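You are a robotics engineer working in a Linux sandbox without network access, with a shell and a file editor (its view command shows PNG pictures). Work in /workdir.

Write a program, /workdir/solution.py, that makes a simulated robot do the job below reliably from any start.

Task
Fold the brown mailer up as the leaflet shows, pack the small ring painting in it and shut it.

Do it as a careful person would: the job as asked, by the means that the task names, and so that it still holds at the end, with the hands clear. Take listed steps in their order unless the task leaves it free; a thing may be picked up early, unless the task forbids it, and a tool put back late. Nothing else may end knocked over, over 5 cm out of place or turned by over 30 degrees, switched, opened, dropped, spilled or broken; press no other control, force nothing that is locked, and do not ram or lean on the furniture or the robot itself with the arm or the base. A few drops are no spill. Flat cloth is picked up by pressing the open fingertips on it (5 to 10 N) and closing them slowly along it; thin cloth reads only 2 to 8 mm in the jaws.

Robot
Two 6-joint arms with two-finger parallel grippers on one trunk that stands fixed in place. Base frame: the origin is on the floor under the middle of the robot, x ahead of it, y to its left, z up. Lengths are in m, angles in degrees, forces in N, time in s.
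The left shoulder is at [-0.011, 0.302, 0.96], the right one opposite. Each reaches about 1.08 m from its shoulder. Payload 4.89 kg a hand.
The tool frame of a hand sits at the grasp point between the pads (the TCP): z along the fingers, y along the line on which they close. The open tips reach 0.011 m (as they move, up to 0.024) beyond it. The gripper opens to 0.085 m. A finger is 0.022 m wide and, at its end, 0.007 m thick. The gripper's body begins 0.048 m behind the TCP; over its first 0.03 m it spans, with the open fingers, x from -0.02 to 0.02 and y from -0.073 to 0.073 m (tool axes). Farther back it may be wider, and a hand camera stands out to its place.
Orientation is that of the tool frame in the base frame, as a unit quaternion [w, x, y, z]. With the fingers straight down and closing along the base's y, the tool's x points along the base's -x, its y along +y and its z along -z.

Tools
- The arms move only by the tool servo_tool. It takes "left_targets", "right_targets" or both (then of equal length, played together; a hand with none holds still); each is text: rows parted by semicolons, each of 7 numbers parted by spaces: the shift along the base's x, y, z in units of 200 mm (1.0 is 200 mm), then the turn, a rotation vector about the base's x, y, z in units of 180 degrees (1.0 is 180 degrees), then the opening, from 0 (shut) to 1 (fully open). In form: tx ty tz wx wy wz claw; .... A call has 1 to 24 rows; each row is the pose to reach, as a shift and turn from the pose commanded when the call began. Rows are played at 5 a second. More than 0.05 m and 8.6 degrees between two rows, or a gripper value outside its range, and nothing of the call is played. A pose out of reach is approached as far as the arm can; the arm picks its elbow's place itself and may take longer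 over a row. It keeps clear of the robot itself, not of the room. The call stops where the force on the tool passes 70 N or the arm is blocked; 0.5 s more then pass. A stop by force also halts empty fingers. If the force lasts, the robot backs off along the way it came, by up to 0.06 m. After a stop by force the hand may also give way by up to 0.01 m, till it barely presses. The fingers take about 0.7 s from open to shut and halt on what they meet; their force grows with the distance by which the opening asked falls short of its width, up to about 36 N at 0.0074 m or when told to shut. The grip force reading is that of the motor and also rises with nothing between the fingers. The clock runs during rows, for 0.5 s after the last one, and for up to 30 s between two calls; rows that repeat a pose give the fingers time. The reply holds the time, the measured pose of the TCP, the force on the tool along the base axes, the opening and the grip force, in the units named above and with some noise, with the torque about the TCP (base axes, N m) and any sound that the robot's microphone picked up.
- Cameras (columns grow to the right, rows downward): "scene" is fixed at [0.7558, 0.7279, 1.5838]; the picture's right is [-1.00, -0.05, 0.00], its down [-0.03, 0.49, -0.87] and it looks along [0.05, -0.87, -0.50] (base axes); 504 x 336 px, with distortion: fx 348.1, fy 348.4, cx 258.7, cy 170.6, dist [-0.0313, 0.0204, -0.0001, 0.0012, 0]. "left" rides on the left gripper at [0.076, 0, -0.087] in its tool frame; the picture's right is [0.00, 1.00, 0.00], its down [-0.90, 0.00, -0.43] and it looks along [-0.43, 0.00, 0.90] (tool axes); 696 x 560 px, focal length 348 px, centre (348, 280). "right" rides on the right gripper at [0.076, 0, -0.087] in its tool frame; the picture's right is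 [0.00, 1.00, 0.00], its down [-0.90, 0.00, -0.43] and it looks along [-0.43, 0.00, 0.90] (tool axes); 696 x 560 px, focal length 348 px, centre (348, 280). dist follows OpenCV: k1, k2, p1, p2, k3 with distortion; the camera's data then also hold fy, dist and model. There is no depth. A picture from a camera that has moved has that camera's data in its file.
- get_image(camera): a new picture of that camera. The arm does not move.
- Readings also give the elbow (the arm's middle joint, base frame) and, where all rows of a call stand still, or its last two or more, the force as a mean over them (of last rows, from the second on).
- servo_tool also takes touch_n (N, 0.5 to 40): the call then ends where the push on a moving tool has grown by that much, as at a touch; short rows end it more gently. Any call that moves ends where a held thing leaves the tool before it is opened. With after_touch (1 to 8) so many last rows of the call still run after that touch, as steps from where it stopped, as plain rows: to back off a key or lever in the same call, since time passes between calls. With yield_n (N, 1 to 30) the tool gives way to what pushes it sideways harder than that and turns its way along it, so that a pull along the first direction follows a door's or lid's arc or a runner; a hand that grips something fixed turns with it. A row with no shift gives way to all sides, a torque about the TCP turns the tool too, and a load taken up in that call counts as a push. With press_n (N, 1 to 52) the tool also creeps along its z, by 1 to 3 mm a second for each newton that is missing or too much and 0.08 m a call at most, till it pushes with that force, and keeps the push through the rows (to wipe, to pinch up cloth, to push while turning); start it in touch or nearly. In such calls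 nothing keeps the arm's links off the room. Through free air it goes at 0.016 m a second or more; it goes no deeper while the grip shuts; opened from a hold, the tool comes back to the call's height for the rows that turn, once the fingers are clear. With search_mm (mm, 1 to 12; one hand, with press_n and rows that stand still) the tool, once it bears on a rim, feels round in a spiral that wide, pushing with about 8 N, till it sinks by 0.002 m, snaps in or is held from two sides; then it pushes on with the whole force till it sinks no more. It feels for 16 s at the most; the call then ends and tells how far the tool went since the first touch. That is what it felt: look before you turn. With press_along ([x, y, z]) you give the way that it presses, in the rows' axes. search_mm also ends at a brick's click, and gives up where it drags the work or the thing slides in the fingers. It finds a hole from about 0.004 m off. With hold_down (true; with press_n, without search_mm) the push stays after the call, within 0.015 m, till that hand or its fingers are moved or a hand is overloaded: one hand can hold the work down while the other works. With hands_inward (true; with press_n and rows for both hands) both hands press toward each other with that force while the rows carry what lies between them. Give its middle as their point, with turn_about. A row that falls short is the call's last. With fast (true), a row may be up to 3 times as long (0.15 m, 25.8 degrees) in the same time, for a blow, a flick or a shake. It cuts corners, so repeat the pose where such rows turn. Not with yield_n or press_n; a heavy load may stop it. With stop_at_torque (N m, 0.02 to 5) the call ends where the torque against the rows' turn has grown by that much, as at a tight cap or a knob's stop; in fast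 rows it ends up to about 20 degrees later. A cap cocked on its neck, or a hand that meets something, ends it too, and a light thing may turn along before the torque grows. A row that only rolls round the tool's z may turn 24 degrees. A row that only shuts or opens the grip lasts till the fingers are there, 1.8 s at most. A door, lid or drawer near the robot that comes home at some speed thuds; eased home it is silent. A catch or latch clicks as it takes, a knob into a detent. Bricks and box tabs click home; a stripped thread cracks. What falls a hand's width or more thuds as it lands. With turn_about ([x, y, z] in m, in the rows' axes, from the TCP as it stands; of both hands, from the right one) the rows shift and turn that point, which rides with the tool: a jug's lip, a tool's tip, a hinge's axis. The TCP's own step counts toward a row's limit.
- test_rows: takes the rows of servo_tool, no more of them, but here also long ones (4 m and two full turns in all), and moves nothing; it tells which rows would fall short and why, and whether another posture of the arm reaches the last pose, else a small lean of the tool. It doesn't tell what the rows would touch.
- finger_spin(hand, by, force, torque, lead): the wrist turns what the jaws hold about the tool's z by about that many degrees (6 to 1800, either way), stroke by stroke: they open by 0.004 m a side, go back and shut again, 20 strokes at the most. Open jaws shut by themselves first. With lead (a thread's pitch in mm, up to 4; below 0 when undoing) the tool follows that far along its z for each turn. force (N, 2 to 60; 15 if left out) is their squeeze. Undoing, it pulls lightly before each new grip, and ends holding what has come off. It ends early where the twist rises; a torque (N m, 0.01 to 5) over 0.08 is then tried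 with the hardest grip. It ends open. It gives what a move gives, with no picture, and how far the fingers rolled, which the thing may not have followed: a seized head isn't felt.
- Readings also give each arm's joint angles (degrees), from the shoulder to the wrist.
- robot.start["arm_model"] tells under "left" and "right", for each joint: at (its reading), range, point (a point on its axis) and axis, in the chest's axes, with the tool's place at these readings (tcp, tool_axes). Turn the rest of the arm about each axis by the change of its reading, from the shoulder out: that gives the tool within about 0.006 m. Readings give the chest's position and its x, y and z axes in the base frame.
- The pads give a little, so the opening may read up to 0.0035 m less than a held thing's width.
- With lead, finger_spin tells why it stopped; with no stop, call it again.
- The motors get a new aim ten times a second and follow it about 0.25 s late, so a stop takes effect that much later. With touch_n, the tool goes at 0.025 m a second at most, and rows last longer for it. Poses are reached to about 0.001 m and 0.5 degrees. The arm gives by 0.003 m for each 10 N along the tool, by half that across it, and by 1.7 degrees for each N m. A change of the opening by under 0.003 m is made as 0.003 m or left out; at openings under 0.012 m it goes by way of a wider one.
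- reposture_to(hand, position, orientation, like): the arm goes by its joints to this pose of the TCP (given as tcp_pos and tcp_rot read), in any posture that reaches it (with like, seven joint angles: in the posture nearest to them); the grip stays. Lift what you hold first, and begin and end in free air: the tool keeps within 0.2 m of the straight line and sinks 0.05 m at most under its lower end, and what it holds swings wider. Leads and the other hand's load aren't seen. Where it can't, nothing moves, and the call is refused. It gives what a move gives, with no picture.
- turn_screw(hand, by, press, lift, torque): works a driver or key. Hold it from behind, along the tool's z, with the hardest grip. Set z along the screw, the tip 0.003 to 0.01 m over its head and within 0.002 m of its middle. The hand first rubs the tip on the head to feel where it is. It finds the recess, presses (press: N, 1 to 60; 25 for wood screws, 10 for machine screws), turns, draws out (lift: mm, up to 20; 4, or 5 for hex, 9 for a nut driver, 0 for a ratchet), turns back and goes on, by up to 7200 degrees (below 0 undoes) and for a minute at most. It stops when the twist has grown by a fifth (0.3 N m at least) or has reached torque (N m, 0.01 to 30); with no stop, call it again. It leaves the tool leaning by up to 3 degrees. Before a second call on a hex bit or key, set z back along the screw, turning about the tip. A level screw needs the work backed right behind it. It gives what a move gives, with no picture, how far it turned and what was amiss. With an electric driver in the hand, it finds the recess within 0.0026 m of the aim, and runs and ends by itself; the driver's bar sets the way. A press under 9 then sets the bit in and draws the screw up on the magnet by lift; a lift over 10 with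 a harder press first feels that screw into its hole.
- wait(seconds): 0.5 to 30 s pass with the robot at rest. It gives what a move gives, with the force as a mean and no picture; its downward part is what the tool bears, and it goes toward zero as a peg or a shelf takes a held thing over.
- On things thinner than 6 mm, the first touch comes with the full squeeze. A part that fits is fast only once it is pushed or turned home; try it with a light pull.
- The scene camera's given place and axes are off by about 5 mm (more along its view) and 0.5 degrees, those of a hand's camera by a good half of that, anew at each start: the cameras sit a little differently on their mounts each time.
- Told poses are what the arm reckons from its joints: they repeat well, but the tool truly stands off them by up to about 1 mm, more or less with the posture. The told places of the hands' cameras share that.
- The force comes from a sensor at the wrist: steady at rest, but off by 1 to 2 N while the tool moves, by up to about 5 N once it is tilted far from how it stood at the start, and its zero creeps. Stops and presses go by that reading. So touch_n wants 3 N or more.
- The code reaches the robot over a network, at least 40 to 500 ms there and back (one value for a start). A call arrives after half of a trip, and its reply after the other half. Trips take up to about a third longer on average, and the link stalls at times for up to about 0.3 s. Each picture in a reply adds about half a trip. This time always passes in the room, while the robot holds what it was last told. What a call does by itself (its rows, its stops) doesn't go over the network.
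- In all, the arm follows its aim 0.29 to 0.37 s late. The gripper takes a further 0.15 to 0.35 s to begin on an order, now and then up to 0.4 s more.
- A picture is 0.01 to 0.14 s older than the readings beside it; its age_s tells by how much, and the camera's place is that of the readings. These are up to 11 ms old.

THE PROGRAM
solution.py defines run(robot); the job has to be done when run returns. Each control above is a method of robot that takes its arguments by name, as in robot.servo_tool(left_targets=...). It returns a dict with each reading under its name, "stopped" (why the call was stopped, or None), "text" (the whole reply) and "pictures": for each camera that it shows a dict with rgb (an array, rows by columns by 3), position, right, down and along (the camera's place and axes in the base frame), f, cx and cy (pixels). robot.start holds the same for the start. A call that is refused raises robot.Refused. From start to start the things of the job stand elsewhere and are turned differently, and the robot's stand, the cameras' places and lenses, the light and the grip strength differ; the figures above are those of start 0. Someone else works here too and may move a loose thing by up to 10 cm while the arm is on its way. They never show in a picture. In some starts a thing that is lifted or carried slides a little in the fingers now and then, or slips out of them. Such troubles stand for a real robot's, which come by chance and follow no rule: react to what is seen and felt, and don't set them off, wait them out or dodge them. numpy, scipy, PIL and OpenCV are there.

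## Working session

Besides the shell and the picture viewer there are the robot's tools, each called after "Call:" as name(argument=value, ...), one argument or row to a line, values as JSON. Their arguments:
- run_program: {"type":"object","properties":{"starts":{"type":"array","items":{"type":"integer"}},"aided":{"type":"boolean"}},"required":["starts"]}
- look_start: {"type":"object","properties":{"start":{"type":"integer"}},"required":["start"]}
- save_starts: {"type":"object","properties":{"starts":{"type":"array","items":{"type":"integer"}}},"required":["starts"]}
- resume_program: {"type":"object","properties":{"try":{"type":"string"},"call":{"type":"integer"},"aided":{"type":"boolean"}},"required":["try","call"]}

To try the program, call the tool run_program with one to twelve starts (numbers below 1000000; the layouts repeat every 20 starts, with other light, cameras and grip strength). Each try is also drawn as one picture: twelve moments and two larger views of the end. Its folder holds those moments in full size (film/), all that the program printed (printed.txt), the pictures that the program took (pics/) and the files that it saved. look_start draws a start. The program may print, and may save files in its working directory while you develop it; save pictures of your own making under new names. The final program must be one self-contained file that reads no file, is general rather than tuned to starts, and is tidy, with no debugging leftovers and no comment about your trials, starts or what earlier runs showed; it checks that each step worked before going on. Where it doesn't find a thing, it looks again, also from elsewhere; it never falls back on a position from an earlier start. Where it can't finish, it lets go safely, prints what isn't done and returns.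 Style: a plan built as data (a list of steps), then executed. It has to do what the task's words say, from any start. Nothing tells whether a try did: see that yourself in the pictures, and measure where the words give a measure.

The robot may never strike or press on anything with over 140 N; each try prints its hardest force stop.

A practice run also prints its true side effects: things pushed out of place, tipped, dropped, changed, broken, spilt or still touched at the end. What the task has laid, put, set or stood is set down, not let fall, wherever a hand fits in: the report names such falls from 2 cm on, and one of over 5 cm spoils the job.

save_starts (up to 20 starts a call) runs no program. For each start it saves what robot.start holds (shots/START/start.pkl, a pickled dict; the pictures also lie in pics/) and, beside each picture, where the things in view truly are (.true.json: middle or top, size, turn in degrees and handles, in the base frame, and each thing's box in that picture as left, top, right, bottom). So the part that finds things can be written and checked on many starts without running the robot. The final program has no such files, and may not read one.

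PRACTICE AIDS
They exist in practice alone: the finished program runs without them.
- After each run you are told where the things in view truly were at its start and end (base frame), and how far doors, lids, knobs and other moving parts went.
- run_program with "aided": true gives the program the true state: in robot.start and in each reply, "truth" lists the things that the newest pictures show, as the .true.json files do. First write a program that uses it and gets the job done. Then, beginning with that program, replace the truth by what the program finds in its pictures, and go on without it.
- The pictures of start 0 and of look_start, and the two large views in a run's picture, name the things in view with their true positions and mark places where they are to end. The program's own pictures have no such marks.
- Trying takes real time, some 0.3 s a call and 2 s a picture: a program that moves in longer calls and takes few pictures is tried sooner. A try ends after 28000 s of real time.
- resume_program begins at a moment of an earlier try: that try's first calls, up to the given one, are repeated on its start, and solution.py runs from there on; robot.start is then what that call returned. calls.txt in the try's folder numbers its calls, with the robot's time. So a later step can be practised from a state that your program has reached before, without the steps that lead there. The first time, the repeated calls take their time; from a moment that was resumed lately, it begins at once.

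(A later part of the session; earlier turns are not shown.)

Call:
run_program(
  starts=[100,101,102,103,104,105,106,107,108,110,111,112],
  aided=true,
)

```text
start 100: the program ran to its end; ended at 780 s after 314 calls; force stops 0; side effects: none; picture: runs/115_start100/film.png
truly, at the start (base frame, m): brown mailer middle [0.853, -0.271, 0.913], turned 111.0 degrees; small ring painting middle [1.008, -0.072, 0.967], turned 85.0 degrees; brown mailer inside top [0.85, -0.272, 0.914], turned 111.0 degrees; brown mailer tuck flap middle [0.613, -0.362, 0.912], turned to 0.0 degrees (shut 90.0, open 0.0); brown mailer right lid wing middle [0.652, -0.239, 0.913], turned to 0.0 degrees (shut 90.0, open 0.0); brown mailer lid middle [0.69, -0.333, 0.913], turned to 0.0 degrees (shut 90.0, open 0.0); brown mailer left lid wing middle [0.725, -0.428, 0.913], turned to 0.0 degrees (shut 90.0, open 0.0); brown mailer right back ear middle [0.73, -0.192, 0.913], turned to -0.0 degrees (shut 90.0, open 0.0); brown mailer back wall middle [0.771, -0.302, 0.913], turned to -0.1 degrees (shut 90.0, open 0.0)
truly, at the end (base frame, m): brown mailer middle [0.623, -0.285, 0.912], turned -74.0 degrees; brown mailer inside top [0.627, -0.284, 0.914], turned -74.0 degrees; brown mailer left wall top middle [0.599, -0.198, 0.965], turned to 92.9 degrees (shut 90.0, open 0.0); brown mailer left outer wall middle [0.598, -0.195, 0.939], turned to 89.5 degrees (shut 90.0, open 0.0); brown mailer left lid wing middle [0.6, -0.206, 0.944], turned to 88.8 degrees (shut 90.0, open 0.0); brown mailer left inner wall middle [0.6, -0.202, 0.939], turned to 86.3 degrees (shut 90.0, open 0.0); brown mailer left back ear middle [0.632, -0.189, 0.937], turned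 to 89.5 degrees (shut 90.0, open 0.0); brown mailer front wall middle [0.564, -0.302, 0.939], turned to 89.2 degrees (shut 90.0, open 0.0); brown mailer lid middle [0.624, -0.285, 0.963], turned to 90.8 degrees (shut 90.0, open 0.0); brown mailer tuck flap middle [0.567, -0.301, 0.938], turned to 88.7 degrees (shut 90.0, open 0.0); brown mailer back wall middle [0.682, -0.269, 0.939], turned to 91.2 degrees (shut 90.0, open 0.0); brown mailer right lid wing middle [0.645, -0.365, 0.944], turned to 88.8 degrees (shut 90.0, open 0.0); brown mailer right wall top middle [0.648, -0.372, 0.965], turned to 94.4 degrees (shut 90.0, open 0.0); brown mailer right front ear middle [0.614, -0.381, 0.938], turned to 89.5 degrees (shut 90.0, open 0.0); brown mailer right inner wall middle [0.647, -0.368, 0.939], turned to 84.8 degrees (shut 90.0, open 0.0); brown mailer right outer wall middle [0.649, -0.375, 0.939], turned to 89.5 degrees (shut 90.0, open 0.0)
truly, parts that move: brown mailer tuck flap turns from 90 (shut) to 0 (open) degrees: 0 at the start, -0.3 to 122.7 on the way, 88.7 at the end; brown mailer right lid wing turns from 90 (shut) to 0 (open) degrees: 0 at the start, 0 to 143.7 on the way, 88.8 at the end; brown mailer lid turns from 90 (shut) to 0 (open) degrees: 0 at the start, -11.2 to 90.9 on the way, 90.8 at the end; brown mailer left lid wing turns from 90 (shut) to 0 (open) degrees: 0 at the start, -0.2 to 141.1 on the way, 88.8 at the end; brown mailer right back ear turns from 90 (shut) to 0 (open) degrees: -0 at the start, -7.7 to 141.4 on the way, 89.6 at the end; brown mailer back wall turns from 90 (shut) to 0 (open) degrees: -0.1 at the start, -0.1 to 141.3 on the way, 91.2 at the end; brown mailer left back ear turns from 90 (shut) to 0 (open)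 degrees: -0 at the start, -11.3 to 139.1 on the way, 89.5 at the end; brown mailer left outer wall turns from 90 (shut) to 0 (open) degrees: -0 at the start, -2.2 to 90.5 on the way, 89.5 at the end
The mailer is folded, packed and shut.

start 101: the program ran to its end; ended at 745 s after 302 calls; force stops 0; side effects: none; picture: runs/115_start101/film.png
truly, at the start (base frame, m): brown mailer middle [0.75, -0.334, 0.913], turned -161.0 degrees; small ring painting middle [0.91, -0.098, 0.967], turned -101.0 degrees; brown mailer inside top [0.752, -0.338, 0.914], turned -161.0 degrees; brown mailer right inner wall middle [0.581, -0.393, 0.913], turned to 0.0 degrees (shut 90.0, open 0.0); brown mailer right wall top middle [0.609, -0.384, 0.913], turned to -0.0 degrees (shut 90.0, open 0.0); brown mailer right outer wall middle [0.637, -0.374, 0.913], turned to -0.0 degrees (shut 90.0, open 0.0); brown mailer right front ear middle [0.611, -0.291, 0.913], turned to -0.0 degrees (shut 90.0, open 0.0); brown mailer right back ear middle [0.669, -0.455, 0.913], turned to -0.0 degrees (shut 90.0, open 0.0); brown mailer right lid wing middle [0.713, -0.534, 0.913], turned to 0.0 degrees (shut 90.0, open 0.0); brown mailer front wall middle [0.721, -0.251, 0.913], turned to -0.0 degrees (shut 90.0, open 0.0)
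truly, at the end (base frame, m): brown mailer middle [0.615, -0.292, 0.912], turned -74.0 degrees; small ring painting middle [0.627, -0.289, 0.922], turned -75.0 degrees; brown mailer inside top [0.619, -0.291, 0.914], turned -74.0 degrees; brown mailer left wall top middle [0.591, -0.205, 0.965], turned to 91.6 degrees (shut 90.0, open 0.0); brown mailer left front ear middle [0.557, -0.215, 0.938], turned to 89.5 degrees (shut 90.0, open 0.0); brown mailer left outer wall middle [0.59, -0.202, 0.939], turned to 89.5 degrees (shut 90.0, open 0.0); brown mailer left inner wall middle [0.592, -0.209, 0.939], turned to 87.6 degrees (shut 90.0, open 0.0); brown mailer left lid wing middle [0.592, -0.213, 0.944], turned to 88.8 degrees (shut 90.0, open 0.0); brown mailer front wall middle [0.555, -0.309, 0.939], turned to 89.1 degrees (shut 90.0, open 0.0); brown mailer tuck flap middle [0.558, -0.308, 0.938], turned to 88.7 degrees (shut 90.0, open 0.0); brown mailer lid middle [0.615, -0.292, 0.963], turned to 90.9 degrees (shut 90.0, open 0.0); brown mailer back wall middle [0.674, -0.276, 0.939], turned to 91.3 degrees (shut 90.0, open 0.0); brown mailer right lid wing middle [0.636, -0.372, 0.944], turned to 88.8 degrees (shut 90.0, open 0.0); brown mailer right wall top middle [0.639, -0.379, 0.966], turned to 88.6 degrees (shut 90.0, open 0.0); brown mailer right front ear middle [0.606, -0.388, 0.938], turned to 89.5 degrees (shut 90.0, open 0.0); brown mailer right inner wall middle [0.638, -0.375, 0.94], turned to 90.6 degrees (shut 90.0, open 0.0)
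truly, parts that move: brown mailer right inner wall turns from 90 (shut) to 0 (open) degrees: 0 at the start, -0.7 to 109 on the way, 90.6 at the end; brown mailer right wall top turns from 90 (shut) to 0 (open) degrees: -0 at the start, -1 to 99.4 on the way, 88.6 at the end; brown mailer right outer wall turns from 90 (shut) to 0 (open) degrees: -0 at the start, -3 to 90.4 on the way, 89.5 at the end; brown mailer right front ear turns from 90 (shut) to 0 (open) degrees: -0 at the start, -8.3 to 139.8 on the way, 89.5 at the end; brown mailer right back ear turns from 90 (shut) to 0 (open) degrees: -0 at the start, -10.3 to 140.2 on the way, 89.5 at the end; brown mailer right lid wing turns from 90 (shut) to 0 (open) degrees: 0 at the start, 0 to 143.4 on the way, 88.8 at the end; brown mailer front wall turns from 90 (shut) to 0 (open) degrees: -0 at the start, -0.3 to 141.1 on the way, 89.1 at the end; brown mailer back wall turns from 90 (shut) to 0 (open) degrees: -0.1 at the start, -0.6 to 141.9 on the way, 91.3 at the end
The mailer is folded, packed and shut.

start 102: the program ran to its end; ended at 813 s after 324 calls; force stops 0; side effects: none; picture: runs/115_start102/film.png
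truly, at the start (base frame, m): brown mailer middle [0.745, -0.301, 0.913], turned -132.0 degrees; small ring painting middle [0.99, -0.064, 0.967], turned -8.0 degrees; brown mailer inside top [0.748, -0.304, 0.914], turned -132.0 degrees; brown mailer right front ear middle [0.602, -0.329, 0.913], turned to -0.0 degrees (shut 90.0, open 0.0); brown mailer right inner wall middle [0.625, -0.434, 0.913], turned to 0.0 degrees (shut 90.0, open 0.0); brown mailer right wall top middle [0.645, -0.412, 0.913], turned to -0.0 degrees (shut 90.0, open 0.0); brown mailer right outer wall middle [0.665, -0.39, 0.913], turned to -0.0 degrees (shut 90.0, open 0.0); brown mailer right back ear middle [0.731, -0.446, 0.913], turned to -0.0 degrees (shut 90.0, open 0.0); brown mailer front wall middle [0.68, -0.242, 0.913], turned to -0.0 degrees (shut 90.0, open 0.0); brown mailer back wall middle [0.811, -0.36, 0.913], turned to -0.1 degrees (shut 90.0, open 0.0); brown mailer right lid wing middle [0.808, -0.494, 0.913], turned to 0.0 degrees (shut 90.0, open 0.0)
truly, at the end (base frame, m): brown mailer middle [0.635, -0.277, 0.912], turned -73.0 degrees; small ring painting middle [0.646, -0.275, 0.922], turned -73.0 degrees; brown mailer inside top [0.638, -0.276, 0.914], turned -73.0 degrees; brown mailer left wall top middle [0.608, -0.191, 0.965], turned to 92.5 degrees (shut 90.0, open 0.0); brown mailer left front ear middle [0.575, -0.201, 0.938], turned to 89.5 degrees (shut 90.0, open 0.0); brown mailer left outer wall middle [0.607, -0.187, 0.939], turned to 89.5 degrees (shut 90.0, open 0.0); brown mailer left lid wing middle [0.61, -0.198, 0.944], turned to 88.8 degrees (shut 90.0, open 0.0); brown mailer left inner wall middle [0.609, -0.194, 0.939], turned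 to 86.7 degrees (shut 90.0, open 0.0); brown mailer left back ear middle [0.64, -0.181, 0.937], turned to 89.5 degrees (shut 90.0, open 0.0); brown mailer front wall middle [0.576, -0.295, 0.939], turned to 89.1 degrees (shut 90.0, open 0.0); brown mailer lid middle [0.635, -0.277, 0.963], turned to 90.9 degrees (shut 90.0, open 0.0); brown mailer back wall middle [0.693, -0.259, 0.939], turned to 91.3 degrees (shut 90.0, open 0.0); brown mailer right lid wing middle [0.658, -0.356, 0.944], turned to 88.8 degrees (shut 90.0, open 0.0); brown mailer right wall top middle [0.661, -0.363, 0.965], turned to 92.9 degrees (shut 90.0, open 0.0); brown mailer right front ear middle [0.628, -0.373, 0.938], turned to 89.5 degrees (shut 90.0, open 0.0); brown mailer right inner wall middle [0.66, -0.359, 0.939], turned to 86.3 degrees (shut 90.0, open 0.0)
truly, parts that move: brown mailer right front ear turns from 90 (shut) to 0 (open) degrees: -0 at the start, -12.5 to 142.9 on the way, 89.5 at the end; brown mailer right inner wall turns from 90 (shut) to 0 (open) degrees: 0 at the start, -0.6 to 108.6 on the way, 86.3 at the end; brown mailer right wall top turns from 90 (shut) to 0 (open) degrees: -0 at the start, -0.9 to 99.5 on the way, 92.9 at the end; brown mailer right outer wall turns from 90 (shut) to 0 (open) degrees: -0 at the start, -3.5 to 90.5 on the way, 89.5 at the end; brown mailer right back ear turns from 90 (shut) to 0 (open) degrees: -0 at the start, -9.9 to 142 on the way, 89.5 at the end; brown mailer front wall turns from 90 (shut) to 0 (open) degrees: -0 at the start, -0 to 143 on the way, 89.1 at the end; brown mailer back wall turns from 90 (shut) to 0 (open) degrees: -0.1 at the start, -0.3 to 142.2 on the way, 91.3 at the end; brown mailer right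 lid wing turns from 90 (shut) to 0 (open) degrees: 0 at the start, 0 to 140.8 on the way, 88.8 at the end
The mailer is folded, packed and shut.

start 103: the program ran to its end; ended at 739 s after 324 calls; force stops 0; side effects: none; picture: runs/115_start103/film.png
truly, at the start (base frame, m): brown mailer middle [0.665, -0.326, 0.913], turned -149.0 degrees; small ring painting middle [0.948, -0.052, 0.967], turned 179.0 degrees; brown mailer inside top [0.667, -0.33, 0.914], turned -149.0 degrees; brown mailer right back ear middle [0.609, -0.461, 0.913], turned to -0.0 degrees (shut 90.0, open 0.0); brown mailer right lid wing middle [0.668, -0.53, 0.913], turned to 0.0 degrees (shut 90.0, open 0.0); brown mailer right inner wall middle [0.511, -0.418, 0.913], turned to 0.0 degrees (shut 90.0, open 0.0); brown mailer right wall top middle [0.536, -0.403, 0.913], turned to -0.0 degrees (shut 90.0, open 0.0); brown mailer right outer wall middle [0.562, -0.388, 0.913], turned to -0.0 degrees (shut 90.0, open 0.0); brown mailer lid middle [0.754, -0.476, 0.913], turned to 0.0 degrees (shut 90.0, open 0.0); brown mailer back wall middle [0.71, -0.402, 0.913], turned to -0.1 degrees (shut 90.0, open 0.0); brown mailer tuck flap middle [0.797, -0.547, 0.912], turned to 0.0 degrees (shut 90.0, open 0.0); brown mailer right front ear middle [0.52, -0.312, 0.913], turned to -0.0 degrees (shut 90.0, open 0.0); grey wiping cloth middle [0.412, -0.763, 0.912], its own corners [[0.206, -0.78, 0.912], [0.42, -0.963, 0.912], [0.608, -0.75, 0.912], [0.394, -0.567, 0.912]], 100% lying open; brown mailer front wall middle [0.62, -0.251, 0.913], turned to -0.0 degrees (shut 90.0, open 0.0); brown mailer left lid wing middle [0.842, -0.426, 0.913], turned to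 0.0 degrees (shut 90.0, open 0.0); brown mailer left back ear middle [0.81, -0.341, 0.913], turned to -0.0 degrees (shut 90.0, open 0.0)
truly, at the end (base frame, m): brown mailer left wall top middle [0.585, -0.207, 0.965], turned to 93.2 degrees (shut 90.0, open 0.0); brown mailer left outer wall middle [0.584, -0.204, 0.939], turned to 89.5 degrees (shut 90.0, open 0.0); brown mailer left lid wing middle [0.587, -0.215, 0.944], turned to 88.8 degrees (shut 90.0, open 0.0); brown mailer left inner wall middle [0.586, -0.21, 0.939], turned to 86.0 degrees (shut 90.0, open 0.0); brown mailer lid middle [0.611, -0.293, 0.963], turned to 90.9 degrees (shut 90.0, open 0.0); brown mailer front wall middle [0.552, -0.311, 0.939], turned to 89.1 degrees (shut 90.0, open 0.0); brown mailer back wall middle [0.669, -0.276, 0.939], turned to 91.3 degrees (shut 90.0, open 0.0); brown mailer right wall top middle [0.637, -0.38, 0.966], turned to 89.9 degrees (shut 90.0, open 0.0); brown mailer right inner wall middle [0.636, -0.376, 0.939], turned to 89.3 degrees (shut 90.0, open 0.0); brown mailer right outer wall middle [0.638, -0.383, 0.939], turned to 89.5 degrees (shut 90.0, open 0.0); picture holder middle [0.948, -0.052, 0.928], turned 179.0 degrees
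truly, parts that move: brown mailer right back ear turns from 90 (shut) to 0 (open) degrees: -0 at the start, -6.9 to 140.6 on the way, 89.6 at the end; brown mailer right lid wing turns from 90 (shut) to 0 (open) degrees: 0 at the start, 0 to 141.4 on the way, 88.8 at the end; brown mailer right inner wall turns from 90 (shut) to 0 (open) degrees: 0 at the start, -0.8 to 107.8 on the way, 89.3 at the end; brown mailer right wall top turns from 90 (shut) to 0 (open) degrees: -0 at the start, -1.2 to 99.4 on the way, 89.9 at the end; brown mailer right outer wall turns from 90 (shut) to 0 (open) degrees: -0 at the start, -3.8 to 90.5 on the way, 89.5 at the end; brown mailer lid turns from 90 (shut) to 0 (open) degrees: 0 at the start, -10.7 to 90.9 on the way, 90.9 at the end; brown mailer back wall turns from 90 (shut) to 0 (open) degrees: -0.1 at the start, -0.1 to 141 on the way, 91.3 at the end; brown mailer tuck flap turns from 90 (shut) to 0 (open) degrees: 0 at the start, -0.7 to 123.3 on the way, 88.7 at the end
The mailer is folded, packed and shut.

start 104: the program ran to its end; ended at 748 s after 332 calls; force stops 0; side effects: none; picture: runs/115_start104/film.png
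truly, at the start (base frame, m): brown mailer middle [0.773, -0.383, 0.913], turned -46.0 degrees; small ring painting middle [0.978, -0.018, 0.967], turned 58.0 degrees; brown mailer inside top [0.776, -0.38, 0.914], turned -46.0 degrees; brown mailer left front ear middle [0.629, -0.358, 0.913], turned to -0.0 degrees (shut 90.0, open 0.0); grey wiping cloth middle [0.448, -0.728, 0.912], its own corners [[0.241, -0.744, 0.912], [0.455, -0.927, 0.912], [0.643, -0.715, 0.912], [0.43, -0.532, 0.912]], 100% lying open; brown mailer front wall middle [0.71, -0.444, 0.913], turned to -0.0 degrees (shut 90.0, open 0.0); brown mailer left inner wall middle [0.649, -0.254, 0.913], turned to 0.0 degrees (shut 90.0, open 0.0); brown mailer left wall top middle [0.669, -0.275, 0.913], turned to -0.0 degrees (shut 90.0, open 0.0); brown mailer left outer wall middle [0.69, -0.296, 0.913], turned to -0.0 degrees (shut 90.0, open 0.0); brown mailer right front ear middle [0.791, -0.528, 0.913], turned to -0.0 degrees (shut 90.0, open 0.0)
truly, at the end (base frame, m): brown mailer middle [0.596, -0.319, 0.912], turned -74.0 degrees; small ring painting middle [0.605, -0.318, 0.922], turned 105.0 degrees; brown mailer inside top [0.6, -0.318, 0.914], turned -74.0 degrees; brown mailer left wall top middle [0.571, -0.233, 0.965], turned to 92.7 degrees (shut 90.0, open 0.0); brown mailer left front ear middle [0.538, -0.243, 0.938], turned to 89.5 degrees (shut 90.0, open 0.0); brown mailer left outer wall middle [0.57, -0.23, 0.939], turned to 89.5 degrees (shut 90.0, open 0.0); brown mailer left lid wing middle [0.572, -0.241, 0.944], turned to 88.8 degrees (shut 90.0, open 0.0); brown mailer left inner wall middle [0.572, -0.237, 0.939], turned to 86.5 degrees (shut 90.0,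 open 0.0); brown mailer left back ear middle [0.603, -0.224, 0.937], turned to 89.5 degrees (shut 90.0, open 0.0); brown mailer front wall middle [0.537, -0.337, 0.939], turned to 89.1 degrees (shut 90.0, open 0.0); brown mailer tuck flap middle [0.54, -0.336, 0.938], turned to 88.7 degrees (shut 90.0, open 0.0); brown mailer lid middle [0.597, -0.319, 0.963], turned to 90.8 degrees (shut 90.0, open 0.0); brown mailer back wall middle [0.655, -0.302, 0.939], turned to 91.4 degrees (shut 90.0, open 0.0); brown mailer right wall top middle [0.622, -0.406, 0.965], turned to 93.0 degrees (shut 90.0, open 0.0); brown mailer right inner wall middle [0.62, -0.402, 0.939], turned to 86.3 degrees (shut 90.0, open 0.0); brown mailer right outer wall middle [0.622, -0.409, 0.939], turned to 89.5 degrees (shut 90.0, open 0.0)
truly, parts that move: brown mailer left front ear turns from 90 (shut) to 0 (open) degrees: -0 at the start, -10.5 to 141.6 on the way, 89.5 at the end; brown mailer front wall turns from 90 (shut) to 0 (open) degrees: -0 at the start, -0.5 to 141.2 on the way, 89.1 at the end; brown mailer left inner wall turns from 90 (shut) to 0 (open) degrees: 0 at the start, -0.2 to 109.4 on the way, 86.5 at the end; brown mailer left wall top turns from 90 (shut) to 0 (open) degrees: -0 at the start, -0 to 99.6 on the way, 92.7 at the end; brown mailer left outer wall turns from 90 (shut) to 0 (open) degrees: -0 at the start, -2.2 to 90.5 on the way, 89.5 at the end; brown mailer right front ear turns from 90 (shut) to 0 (open) degrees: -0 at the start, -7.1 to 143.2 on the way, 89.5 at the end; brown mailer back wall turns from 90 (shut) to 0 (open) degrees: -0.1 at the start, -0.1 to 141.3 on the way, 91.4 at the end; brown mailer right outer wall turns from 90 (shut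) to 0 (open) degrees: -0 at the start, -3.4 to 90.5 on the way, 89.5 at the end
The mailer is folded, packed and shut.

start 105: the program ran to its end; ended at 809 s after 323 calls; force stops 0; side effects: none; picture: runs/115_start105/film.png
truly, at the start (base frame, m): brown mailer middle [0.77, -0.293, 0.913], turned -150.0 degrees; small ring painting middle [0.903, -0.057, 0.967], turned 82.0 degrees; brown mailer inside top [0.772, -0.296, 0.914], turned -150.0 degrees; brown mailer right inner wall middle [0.615, -0.382, 0.913], turned to 0.0 degrees (shut 90.0, open 0.0); brown mailer right wall top middle [0.64, -0.367, 0.913], turned to -0.0 degrees (shut 90.0, open 0.0); brown mailer right front ear middle [0.625, -0.276, 0.913], turned to -0.0 degrees (shut 90.0, open 0.0); brown mailer right outer wall middle [0.666, -0.352, 0.913], turned to -0.0 degrees (shut 90.0, open 0.0); brown mailer right back ear middle [0.712, -0.426, 0.913], turned to -0.0 degrees (shut 90.0, open 0.0); brown mailer front wall middle [0.726, -0.217, 0.913], turned to -0.0 degrees (shut 90.0, open 0.0); brown mailer right lid wing middle [0.77, -0.496, 0.913], turned to 0.0 degrees (shut 90.0, open 0.0); brown mailer back wall middle [0.814, -0.369, 0.913], turned to -0.1 degrees (shut 90.0, open 0.0)
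truly, at the end (base frame, m): brown mailer middle [0.615, -0.291, 0.912], turned -73.0 degrees; small ring painting middle [0.627, -0.288, 0.922], turned 106.0 degrees; brown mailer inside top [0.619, -0.29, 0.914], turned -73.0 degrees; brown mailer left wall top middle [0.589, -0.205, 0.965], turned to 90.9 degrees (shut 90.0, open 0.0); brown mailer left front ear middle [0.556, -0.215, 0.938], turned to 89.5 degrees (shut 90.0, open 0.0); brown mailer left outer wall middle [0.588, -0.202, 0.939], turned to 89.5 degrees (shut 90.0, open 0.0); brown mailer left inner wall middle [0.59, -0.209, 0.939], turned to 88.3 degrees (shut 90.0, open 0.0); brown mailer left lid wing middle [0.591, -0.213, 0.944], turned to 88.8 degrees (shut 90.0, open 0.0); brown mailer lid middle [0.615, -0.291, 0.963], turned to 90.8 degrees (shut 90.0, open 0.0); brown mailer front wall middle [0.556, -0.309, 0.939], turned to 89.0 degrees (shut 90.0, open 0.0); brown mailer back wall middle [0.673, -0.274, 0.939], turned to 91.4 degrees (shut 90.0, open 0.0); brown mailer right wall top middle [0.641, -0.378, 0.965], turned to 91.7 degrees (shut 90.0, open 0.0); brown mailer right front ear middle [0.608, -0.388, 0.938], turned to 89.5 degrees (shut 90.0, open 0.0); brown mailer right inner wall middle [0.64, -0.374, 0.939], turned to 87.5 degrees (shut 90.0, open 0.0); brown mailer right outer wall middle [0.642, -0.381, 0.939], turned to 89.5 degrees (shut 90.0, open 0.0); picture holder middle [0.903, -0.057, 0.928], turned 82.0 degrees
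truly, parts that move: brown mailer right inner wall turns from 90 (shut) to 0 (open) degrees: 0 at the start, -0.6 to 108.4 on the way, 87.5 at the end; brown mailer right wall top turns from 90 (shut) to 0 (open) degrees: -0 at the start, -1 to 99.5 on the way, 91.7 at the end; brown mailer right front ear turns from 90 (shut) to 0 (open) degrees: -0 at the start, -6.8 to 140.6 on the way, 89.5 at the end; brown mailer right outer wall turns from 90 (shut) to 0 (open) degrees: -0 at the start, -3.6 to 90.5 on the way, 89.5 at the end; brown mailer right back ear turns from 90 (shut) to 0 (open) degrees: -0 at the start, -8.2 to 141.1 on the way, 89.5 at the end; brown mailer front wall turns from 90 (shut) to 0 (open) degrees: -0 at the start, -0.3 to 141 on the way, 89 at the end; brown mailer right lid wing turns from 90 (shut) to 0 (open) degrees: 0 at the start, 0 to 139.6 on the way, 88.8 at the end; brown mailer back wall turns from 90 (shut) to 0 (open) degrees: -0.1 at the start, -0.2 to 141.5 on the way, 91.4 at the end
The mailer is folded, packed and shut.

start 106: the program ran to its end; ended at 739 s after 314 calls; force stops 0; side effects: none; picture: runs/115_start106/film.png
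truly, at the start (base frame, m): brown mailer middle [0.777, -0.322, 0.913], turned -84.0 degrees; small ring painting middle [0.979, -0.019, 0.967], turned 51.0 degrees; brown mailer inside top [0.781, -0.322, 0.914], turned -84.0 degrees; grey wiping cloth middle [0.518, -0.657, 0.912], its own corners [[0.312, -0.673, 0.912], [0.526, -0.857, 0.912], [0.714, -0.644, 0.912], [0.5, -0.461, 0.912]], 100% lying open; brown mailer right front ear middle [0.704, -0.449, 0.913], turned to -0.0 degrees (shut 90.0, open 0.0); brown mailer front wall middle [0.69, -0.332, 0.913], turned to -0.0 degrees (shut 90.0, open 0.0); brown mailer right wall top middle [0.794, -0.471, 0.913], turned to -0.0 degrees (shut 90.0, open 0.0); brown mailer right outer wall middle [0.791, -0.442, 0.913], turned to -0.0 degrees (shut 90.0, open 0.0); brown mailer right inner wall middle [0.797, -0.501, 0.913], turned to 0.0 degrees (shut 90.0, open 0.0); brown mailer left front ear middle [0.678, -0.216, 0.913], turned to -0.0 degrees (shut 90.0, open 0.0); brown mailer left inner wall middle [0.757, -0.144, 0.913], turned to 0.0 degrees (shut 90.0, open 0.0); brown mailer right back ear middle [0.877, -0.429, 0.913], turned to -0.0 degrees (shut 90.0, open 0.0); brown mailer left wall top middle [0.76, -0.174, 0.913], turned to -0.0 degrees (shut 90.0, open 0.0)
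truly, at the end (base frame, m): brown mailer middle [0.63, -0.281, 0.912], turned -74.0 degrees; small ring painting middle [0.64, -0.278, 0.922], turned 105.0 degrees; brown mailer inside top [0.634, -0.28, 0.914], turned -74.0 degrees; brown mailer left wall top middle [0.605, -0.195, 0.965], turned to 94.1 degrees (shut 90.0, open 0.0); brown mailer left front ear middle [0.572, -0.204, 0.938], turned to 89.5 degrees (shut 90.0, open 0.0); brown mailer left outer wall middle [0.604, -0.191, 0.939], turned to 89.5 degrees (shut 90.0, open 0.0); brown mailer left lid wing middle [0.606, -0.202, 0.944], turned to 88.8 degrees (shut 90.0, open 0.0); brown mailer left inner wall middle [0.606, -0.198, 0.939], turned to 85.1 degrees (shut 90.0, open 0.0); brown mailer front wall middle [0.571, -0.299, 0.939], turned to 89.2 degrees (shut 90.0, open 0.0); brown mailer lid middle [0.631, -0.281, 0.963], turned to 90.9 degrees (shut 90.0, open 0.0); brown mailer tuck flap middle [0.574, -0.298, 0.938], turned to 88.7 degrees (shut 90.0, open 0.0); brown mailer back wall middle [0.689, -0.264, 0.939], turned to 91.2 degrees (shut 90.0, open 0.0); brown mailer right wall top middle [0.656, -0.368, 0.965], turned to 92.6 degrees (shut 90.0, open 0.0); brown mailer right inner wall middle [0.655, -0.364, 0.939], turned to 86.7 degrees (shut 90.0, open 0.0); brown mailer right outer wall middle [0.657, -0.371, 0.939], turned to 89.5 degrees (shut 90.0, open 0.0); side cupboard drawer middle [0.706, -0.407, 0.753], slid to 0.0 (shut 0.0, open 0.4)
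truly, parts that move: brown mailer right front ear turns from 90 (shut) to 0 (open) degrees: -0 at the start, -5.9 to 143.7 on the way, 89.5 at the end; brown mailer front wall turns from 90 (shut) to 0 (open) degrees: -0 at the start, -0.2 to 140.3 on the way, 89.2 at the end; brown mailer right wall top turns from 90 (shut) to 0 (open) degrees: -0 at the start, -1.4 to 99.6 on the way, 92.6 at the end; brown mailer right outer wall turns from 90 (shut) to 0 (open) degrees: -0 at the start, -4.2 to 90.5 on the way, 89.5 at the end; brown mailer right inner wall turns from 90 (shut) to 0 (open) degrees: 0 at the start, -1 to 108.6 on the way, 86.7 at the end; brown mailer left front ear turns from 90 (shut) to 0 (open) degrees: -0 at the start, -8.5 to 142.8 on the way, 89.5 at the end; brown mailer left inner wall turns from 90 (shut) to 0 (open) degrees: 0 at the start, 0 to 108.9 on the way, 85.1 at the end; brown mailer right back ear turns from 90 (shut) to 0 (open) degrees: -0 at the start, -6.2 to 142.8 on the way, 89.6 at the end
The mailer is folded, packed and shut.

start 107: the program ran to its end; ended at 744 s after 324 calls; force stops 0; side effects: none; picture: runs/115_start107/film.png
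truly, at the start (base frame, m): brown mailer middle [0.779, -0.313, 0.913], turned -138.0 degrees; small ring painting middle [0.918, -0.03, 0.967], turned 159.0 degrees; brown mailer inside top [0.782, -0.316, 0.914], turned -138.0 degrees; brown mailer right front ear middle [0.634, -0.327, 0.913], turned to -0.0 degrees (shut 90.0, open 0.0); brown mailer right inner wall middle [0.645, -0.433, 0.913], turned to 0.0 degrees (shut 90.0, open 0.0); brown mailer right wall top middle [0.667, -0.413, 0.913], turned to -0.0 degrees (shut 90.0, open 0.0); brown mailer right outer wall middle [0.689, -0.393, 0.913], turned to -0.0 degrees (shut 90.0, open 0.0)
truly, at the end (base frame, m): brown mailer left wall top middle [0.596, -0.201, 0.965], turned to 92.6 degrees (shut 90.0, open 0.0); brown mailer left outer wall middle [0.595, -0.198, 0.939], turned to 89.5 degrees (shut 90.0, open 0.0); brown mailer left lid wing middle [0.597, -0.209, 0.944], turned to 88.8 degrees (shut 90.0, open 0.0); brown mailer left inner wall middle [0.597, -0.205, 0.939], turned to 86.6 degrees (shut 90.0, open 0.0); brown mailer lid middle [0.62, -0.288, 0.963], turned to 90.8 degrees (shut 90.0, open 0.0); brown mailer front wall middle [0.56, -0.305, 0.939], turned to 89.2 degrees (shut 90.0, open 0.0); brown mailer back wall middle [0.679, -0.272, 0.939], turned to 91.2 degrees (shut 90.0, open 0.0); brown mailer right wall top middle [0.643, -0.375, 0.965], turned to 93.5 degrees (shut 90.0, open 0.0); brown mailer right inner wall middle [0.642, -0.372, 0.939], turned to 85.8 degrees (shut 90.0, open 0.0); brown mailer right outer wall middle [0.644, -0.379, 0.939], turned to 89.5 degrees (shut 90.0, open 0.0); picture holder middle [0.918, -0.03, 0.928], turned 159.0 degrees
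truly, parts that move: brown mailer right front ear turns from 90 (shut) to 0 (open) degrees: -0 at the start, -4.5 to 141 on the way, 89.5 at the end; brown mailer right inner wall turns from 90 (shut) to 0 (open) degrees: 0 at the start, -1.2 to 108.7 on the way, 85.8 at the end; brown mailer right wall top turns from 90 (shut) to 0 (open) degrees: -0 at the start, -1.6 to 99.4 on the way, 93.5 at the end; brown mailer right outer wall turns from 90 (shut) to 0 (open) degrees: -0 at the start, -4.4 to 90.5 on the way, 89.5 at the end; brown mailer right back ear turns from 90 (shut) to 0 (open) degrees: -0 at the start, -5 to 141.9 on the way, 89.6 at the end; brown mailer back wall turns from 90 (shut) to 0 (open) degrees: -0.1 at the start, -0.2 to 139.7 on the way, 91.2 at the end; brown mailer right lid wing turns from 90 (shut) to 0 (open) degrees: 0 at the start, 0 to 143.7 on the way, 88.8 at the end; brown mailer lid turns from 90 (shut) to 0 (open) degrees: 0 at the start, -11.7 to 90.8 on the way, 90.8 at the end
The mailer is folded, packed and shut.

start 108: the program ran to its end; ended at 845 s after 352 calls; force stops 0; side effects: none; picture: runs/115_start108/film.png
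truly, at the start (base frame, m): brown mailer middle [0.823, -0.197, 0.913], turned 117.0 degrees; small ring painting middle [1.005, -0.012, 0.967], turned -161.0 degrees; brown mailer inside top [0.819, -0.199, 0.914], turned 117.0 degrees; brown mailer tuck flap middle [0.593, -0.312, 0.912], turned to 0.0 degrees (shut 90.0, open 0.0); brown mailer lid middle [0.667, -0.275, 0.913], turned to 0.0 degrees (shut 90.0, open 0.0); brown mailer right lid wing middle [0.62, -0.186, 0.913], turned to 0.0 degrees (shut 90.0, open 0.0); brown mailer left lid wing middle [0.711, -0.367, 0.913], turned to 0.0 degrees (shut 90.0, open 0.0); brown mailer back wall middle [0.744, -0.237, 0.913], turned to -0.1 degrees (shut 90.0, open 0.0); brown mailer right back ear middle [0.693, -0.131, 0.913], turned to -0.0 degrees (shut 90.0, open 0.0)
truly, at the end (base frame, m): brown mailer left wall top middle [0.591, -0.195, 0.965], turned to 92.7 degrees (shut 90.0, open 0.0); brown mailer left outer wall middle [0.59, -0.192, 0.939], turned to 89.5 degrees (shut 90.0, open 0.0); brown mailer left lid wing middle [0.593, -0.203, 0.944], turned to 88.8 degrees (shut 90.0, open 0.0); brown mailer lid middle [0.618, -0.281, 0.963], turned to 90.9 degrees (shut 90.0, open 0.0); brown mailer front wall middle [0.559, -0.3, 0.939], turned to 89.1 degrees (shut 90.0, open 0.0); brown mailer back wall middle [0.676, -0.264, 0.939], turned to 91.3 degrees (shut 90.0, open 0.0); brown mailer right wall top middle [0.644, -0.368, 0.965], turned to 93.1 degrees (shut 90.0, open 0.0); brown mailer right inner wall middle [0.643, -0.364, 0.939], turned to 86.1 degrees (shut 90.0, open 0.0); brown mailer right outer wall middle [0.645, -0.371, 0.939], turned to 89.5 degrees (shut 90.0, open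 0.0); side cupboard drawer middle [0.706, -0.407, 0.753], slid to 0.0 (shut 0.0, open 0.4)
truly, parts that move: brown mailer tuck flap turns from 90 (shut) to 0 (open) degrees: 0 at the start, -0.6 to 124.2 on the way, 88.7 at the end; brown mailer lid turns from 90 (shut) to 0 (open) degrees: 0 at the start, -12.1 to 90.9 on the way, 90.9 at the end; brown mailer right lid wing turns from 90 (shut) to 0 (open) degrees: 0 at the start, 0 to 144.8 on the way, 88.8 at the end; brown mailer left lid wing turns from 90 (shut) to 0 (open) degrees: 0 at the start, -0.2 to 140 on the way, 88.8 at the end; brown mailer back wall turns from 90 (shut) to 0 (open) degrees: -0.1 at the start, -0.1 to 141.8 on the way, 91.3 at the end; brown mailer right back ear turns from 90 (shut) to 0 (open) degrees: -0 at the start, -8.5 to 141.6 on the way, 89.5 at the end; brown mailer left back ear turns from 90 (shut) to 0 (open) degrees: -0 at the start, -12.2 to 139 on the way, 89.5 at the end; brown mailer left outer wall turns from 90 (shut) to 0 (open) degrees: -0 at the start, -2.2 to 90.5 on the way, 89.5 at the end
stand the painting in the box: the left hand was stopped (out of reach)
stand the painting in the box: the left hand was stopped (out of reach)
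The mailer is folded, packed and shut.

start 110: the program ran to its end; ended at 879 s after 326 calls; force stops 0; side effects: none; picture: runs/115_start110/film.png
truly, at the start (base frame, m): brown mailer middle [0.827, -0.442, 0.913], turned 135.0 degrees; small ring painting middle [1.006, -0.042, 0.967], turned -121.0 degrees; brown mailer inside top [0.824, -0.445, 0.914], turned 135.0 degrees; brown mailer right lid wing middle [0.631, -0.496, 0.913], turned to 0.0 degrees (shut 90.0, open 0.0); brown mailer right back ear middle [0.683, -0.421, 0.913], turned to -0.0 degrees (shut 90.0, open 0.0); brown mailer tuck flap middle [0.646, -0.625, 0.912], turned to 0.0 degrees (shut 90.0, open 0.0); brown mailer lid middle [0.704, -0.566, 0.913], turned to 0.0 degrees (shut 90.0, open 0.0); brown mailer right inner wall middle [0.7, -0.316, 0.913], turned to 0.0 degrees (shut 90.0, open 0.0); brown mailer right wall top middle [0.721, -0.337, 0.913], turned to -0.0 degrees (shut 90.0, open 0.0); grey wiping cloth middle [0.483, -0.763, 0.912], its own corners [[0.277, -0.78, 0.912], [0.491, -0.963, 0.912], [0.679, -0.75, 0.912], [0.465, -0.567, 0.912]], 100% lying open; brown mailer right outer wall middle [0.742, -0.358, 0.913], turned to -0.0 degrees (shut 90.0, open 0.0); brown mailer back wall middle [0.765, -0.505, 0.913], turned to -0.1 degrees (shut 90.0, open 0.0); brown mailer left lid wing middle [0.775, -0.639, 0.913], turned to 0.0 degrees (shut 90.0, open 0.0)
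truly, at the end (base frame, m): small ring painting middle [0.616, -0.368, 0.922], turned -59.0 degrees; brown mailer left wall top middle [0.562, -0.295, 0.965], turned to 92.7 degrees (shut 90.0, open 0.0); brown mailer left outer wall middle [0.56, -0.292, 0.939], turned to 89.5 degrees (shut 90.0, open 0.0); brown mailer left lid wing middle [0.565, -0.302, 0.944], turned to 88.8 degrees (shut 90.0, open 0.0); brown mailer front wall middle [0.555, -0.404, 0.939], turned to 89.1 degrees (shut 90.0, open 0.0); brown mailer lid middle [0.608, -0.372, 0.963], turned to 90.8 degrees (shut 90.0, open 0.0); brown mailer back wall middle [0.66, -0.341, 0.939], turned to 91.4 degrees (shut 90.0, open 0.0); brown mailer right wall top middle [0.654, -0.45, 0.965], turned to 94.0 degrees (shut 90.0, open 0.0); brown mailer right inner wall middle [0.652, -0.447, 0.939], turned to 85.2 degrees (shut 90.0, open 0.0); brown mailer right outer wall middle [0.656, -0.453, 0.939], turned to 89.5 degrees (shut 90.0, open 0.0); side cupboard drawer middle [0.67, -0.513, 0.753], slid to 0.0 (shut 0.0, open 0.4)
truly, parts that move: brown mailer right lid wing turns from 90 (shut) to 0 (open) degrees: 0 at the start, 0 to 143.7 on the way, 88.8 at the end; brown mailer right back ear turns from 90 (shut) to 0 (open) degrees: -0 at the start, -6.2 to 142.5 on the way, 89.6 at the end; brown mailer tuck flap turns from 90 (shut) to 0 (open) degrees: 0 at the start, -1 to 122.5 on the way, 88.7 at the end; brown mailer lid turns from 90 (shut) to 0 (open) degrees: 0 at the start, -11.1 to 90.9 on the way, 90.8 at the end; brown mailer right inner wall turns from 90 (shut) to 0 (open) degrees: 0 at the start, -0.9 to 109.3 on the way, 85.2 at the end; brown mailer right wall top turns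 from 90 (shut) to 0 (open) degrees: -0 at the start, -1.2 to 99.5 on the way, 94 at the end; brown mailer right outer wall turns from 90 (shut) to 0 (open) degrees: -0 at the start, -4.1 to 90.5 on the way, 89.5 at the end; brown mailer back wall turns from 90 (shut) to 0 (open) degrees: -0.1 at the start, -0.1 to 140.2 on the way, 91.4 at the end
The mailer is folded, packed and shut.

start 111: the program ran to its end; ended at 747 s after 323 calls; force stops 0; side effects: none; picture: runs/115_start111/film.png
truly, at the start (base frame, m): brown mailer middle [0.726, -0.322, 0.913], turned 157.0 degrees; small ring painting middle [1.012, -0.063, 0.967], turned -55.0 degrees; brown mailer inside top [0.724, -0.325, 0.914], turned 157.0 degrees; brown mailer right lid wing middle [0.563, -0.444, 0.913], turned to 0.0 degrees (shut 90.0, open 0.0); brown mailer right back ear middle [0.584, -0.356, 0.913], turned to -0.0 degrees (shut 90.0, open 0.0); brown mailer right inner wall middle [0.561, -0.251, 0.913], turned to 0.0 degrees (shut 90.0, open 0.0); brown mailer right wall top middle [0.588, -0.263, 0.913], turned to -0.0 degrees (shut 90.0, open 0.0); brown mailer right outer wall middle [0.615, -0.275, 0.913], turned to -0.0 degrees (shut 90.0, open 0.0); brown mailer lid middle [0.657, -0.482, 0.913], turned to 0.0 degrees (shut 90.0, open 0.0); brown mailer tuck flap middle [0.625, -0.558, 0.912], turned to 0.0 degrees (shut 90.0, open 0.0); brown mailer back wall middle [0.691, -0.403, 0.913], turned to -0.1 degrees (shut 90.0, open 0.0); brown mailer right front ear middle [0.652, -0.196, 0.913], turned to -0.0 degrees (shut 90.0, open 0.0); brown mailer left lid wing middle [0.75, -0.523, 0.913], turned to 0.0 degrees (shut 90.0, open 0.0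); grey wiping cloth middle [0.448, -0.728, 0.912], its own corners [[0.241, -0.744, 0.912], [0.455, -0.927, 0.912], [0.643, -0.715, 0.912], [0.43, -0.532, 0.912]], 100% lying open
truly, at the end (base frame, m): brown mailer middle [0.63, -0.278, 0.912], turned -73.0 degrees; brown mailer inside top [0.634, -0.277, 0.914], turned -73.0 degrees; brown mailer left wall top middle [0.604, -0.191, 0.965], turned to 94.2 degrees (shut 90.0, open 0.0); brown mailer left outer wall middle [0.603, -0.188, 0.939], turned to 89.5 degrees (shut 90.0, open 0.0); brown mailer left lid wing middle [0.605, -0.199, 0.944], turned to 88.8 degrees (shut 90.0, open 0.0); brown mailer left inner wall middle [0.605, -0.195, 0.939], turned to 85.1 degrees (shut 90.0, open 0.0); brown mailer left back ear middle [0.636, -0.182, 0.937], turned to 89.5 degrees (shut 90.0, open 0.0); brown mailer front wall middle [0.571, -0.296, 0.939], turned to 89.2 degrees (shut 90.0, open 0.0); brown mailer lid middle [0.63, -0.278, 0.963], turned to 90.9 degrees (shut 90.0, open 0.0); brown mailer back wall middle [0.688, -0.26, 0.939], turned to 91.2 degrees (shut 90.0, open 0.0); brown mailer right wall top middle [0.656, -0.364, 0.965], turned to 92.7 degrees (shut 90.0, open 0.0); brown mailer right front ear middle [0.623, -0.374, 0.938], turned to 89.5 degrees (shut 90.0, open 0.0); brown mailer right inner wall middle [0.655, -0.36, 0.939], turned to 86.5 degrees (shut 90.0, open 0.0); brown mailer right outer wall middle [0.657, -0.367, 0.939], turned to 89.5 degrees (shut 90.0, open 0.0); brown mailer right back ear middle [0.688, -0.354, 0.937], turned to 89.5 degrees (shut 90.0, open 0.0)
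truly, parts that move: brown mailer right lid wing turns from 90 (shut) to 0 (open) degrees: 0 at the start, 0 to 141.9 on the way, 88.8 at the end; brown mailer right back ear turns from 90 (shut) to 0 (open) degrees: -0 at the start, -6.6 to 142.2 on the way, 89.5 at the end; brown mailer right inner wall turns from 90 (shut) to 0 (open) degrees: 0 at the start, -0.9 to 109.2 on the way, 86.5 at the end; brown mailer right wall top turns from 90 (shut) to 0 (open) degrees: -0 at the start, -1.2 to 99.5 on the way, 92.7 at the end; brown mailer right outer wall turns from 90 (shut) to 0 (open) degrees: -0 at the start, -3.8 to 90.5 on the way, 89.5 at the end; brown mailer lid turns from 90 (shut) to 0 (open) degrees: 0 at the start, -11.3 to 90.9 on the way, 90.9 at the end; brown mailer tuck flap turns from 90 (shut) to 0 (open) degrees: 0 at the start, -0.4 to 121 on the way, 88.6 at the end; brown mailer back wall turns from 90 (shut) to 0 (open) degrees: -0.1 at the start, -0.1 to 140.9 on the way, 91.2 at the end
The mailer is folded, packed and shut.

start 112: the program ran to its end; ended at 749 s after 322 calls; force stops 0; side effects: none; picture: runs/115_start112/film.png
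truly, at the start (base frame, m): brown mailer middle [0.741, -0.333, 0.913], turned -137.0 degrees; small ring painting middle [0.89, -0.107, 0.967], turned 119.0 degrees; brown mailer inside top [0.744, -0.336, 0.914], turned -137.0 degrees; brown mailer right inner wall middle [0.61, -0.455, 0.913], turned to 0.0 degrees (shut 90.0, open 0.0); brown mailer right front ear middle [0.597, -0.349, 0.913], turned to -0.0 degrees (shut 90.0, open 0.0); brown mailer right wall top middle [0.632, -0.435, 0.913], turned to -0.0 degrees (shut 90.0, open 0.0); brown mailer right outer wall middle [0.654, -0.415, 0.913], turned to -0.0 degrees (shut 90.0, open 0.0); grey wiping cloth middle [0.448, -0.728, 0.912], its own corners [[0.241, -0.744, 0.912], [0.455, -0.927, 0.912], [0.643, -0.715, 0.912], [0.43, -0.532, 0.912]], 100% lying open; brown mailer right back ear middle [0.715, -0.476, 0.913], turned to -0.0 degrees (shut 90.0, open 0.0); brown mailer front wall middle [0.682, -0.269, 0.913], turned to -0.0 degrees (shut 90.0, open 0.0)
truly, at the end (base frame, m): brown mailer middle [0.629, -0.281, 0.912], turned -73.0 degrees; small ring painting middle [0.64, -0.278, 0.922], turned 106.0 degrees; brown mailer inside top [0.633, -0.28, 0.914], turned -73.0 degrees; brown mailer left wall top middle [0.602, -0.195, 0.965], turned to 93.4 degrees (shut 90.0, open 0.0); brown mailer left front ear middle [0.569, -0.205, 0.938], turned to 89.5 degrees (shut 90.0, open 0.0); brown mailer left outer wall middle [0.601, -0.192, 0.939], turned to 89.5 degrees (shut 90.0, open 0.0); brown mailer left lid wing middle [0.604, -0.203, 0.944], turned to 88.8 degrees (shut 90.0, open 0.0); brown mailer left inner wall middle [0.603, -0.199, 0.939], turned to 85.9 degrees (shut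 90.0, open 0.0); brown mailer left back ear middle [0.634, -0.185, 0.937], turned to 89.5 degrees (shut 90.0, open 0.0); brown mailer front wall middle [0.57, -0.299, 0.939], turned to 89.3 degrees (shut 90.0, open 0.0); brown mailer lid middle [0.629, -0.281, 0.963], turned to 90.9 degrees (shut 90.0, open 0.0); brown mailer back wall middle [0.687, -0.263, 0.939], turned to 91.2 degrees (shut 90.0, open 0.0); brown mailer right lid wing middle [0.653, -0.36, 0.944], turned to 88.8 degrees (shut 90.0, open 0.0); brown mailer right wall top middle [0.656, -0.367, 0.965], turned to 91.9 degrees (shut 90.0, open 0.0); brown mailer right front ear middle [0.622, -0.377, 0.938], turned to 89.5 degrees (shut 90.0, open 0.0); brown mailer right inner wall middle [0.654, -0.364, 0.939], turned to 87.3 degrees (shut 90.0, open 0.0)
truly, parts that move: brown mailer right inner wall turns from 90 (shut) to 0 (open) degrees: 0 at the start, -0.9 to 109.2 on the way, 87.3 at the end; brown mailer right front ear turns from 90 (shut) to 0 (open) degrees: -0 at the start, -6.7 to 141.4 on the way, 89.5 at the end; brown mailer right wall top turns from 90 (shut) to 0 (open) degrees: -0 at the start, -1.2 to 99.5 on the way, 91.9 at the end; brown mailer right outer wall turns from 90 (shut) to 0 (open) degrees: -0 at the start, -4.1 to 90.5 on the way, 89.5 at the end; brown mailer right back ear turns from 90 (shut) to 0 (open) degrees: -0 at the start, -8.3 to 142 on the way, 89.5 at the end; brown mailer front wall turns from 90 (shut) to 0 (open) degrees: -0 at the start, -0.1 to 140.7 on the way, 89.3 at the end; brown mailer back wall turns from 90 (shut) to 0 (open) degrees: -0.1 at the start, -0.3 to 141.3 on the way, 91.2 at the end; brown mailer right lid wing turns from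 90 (shut) to 0 (open) degrees: 0 at the start, 0 to 139.6 on the way, 88.8 at the end
The mailer is folded, packed and shut.
```

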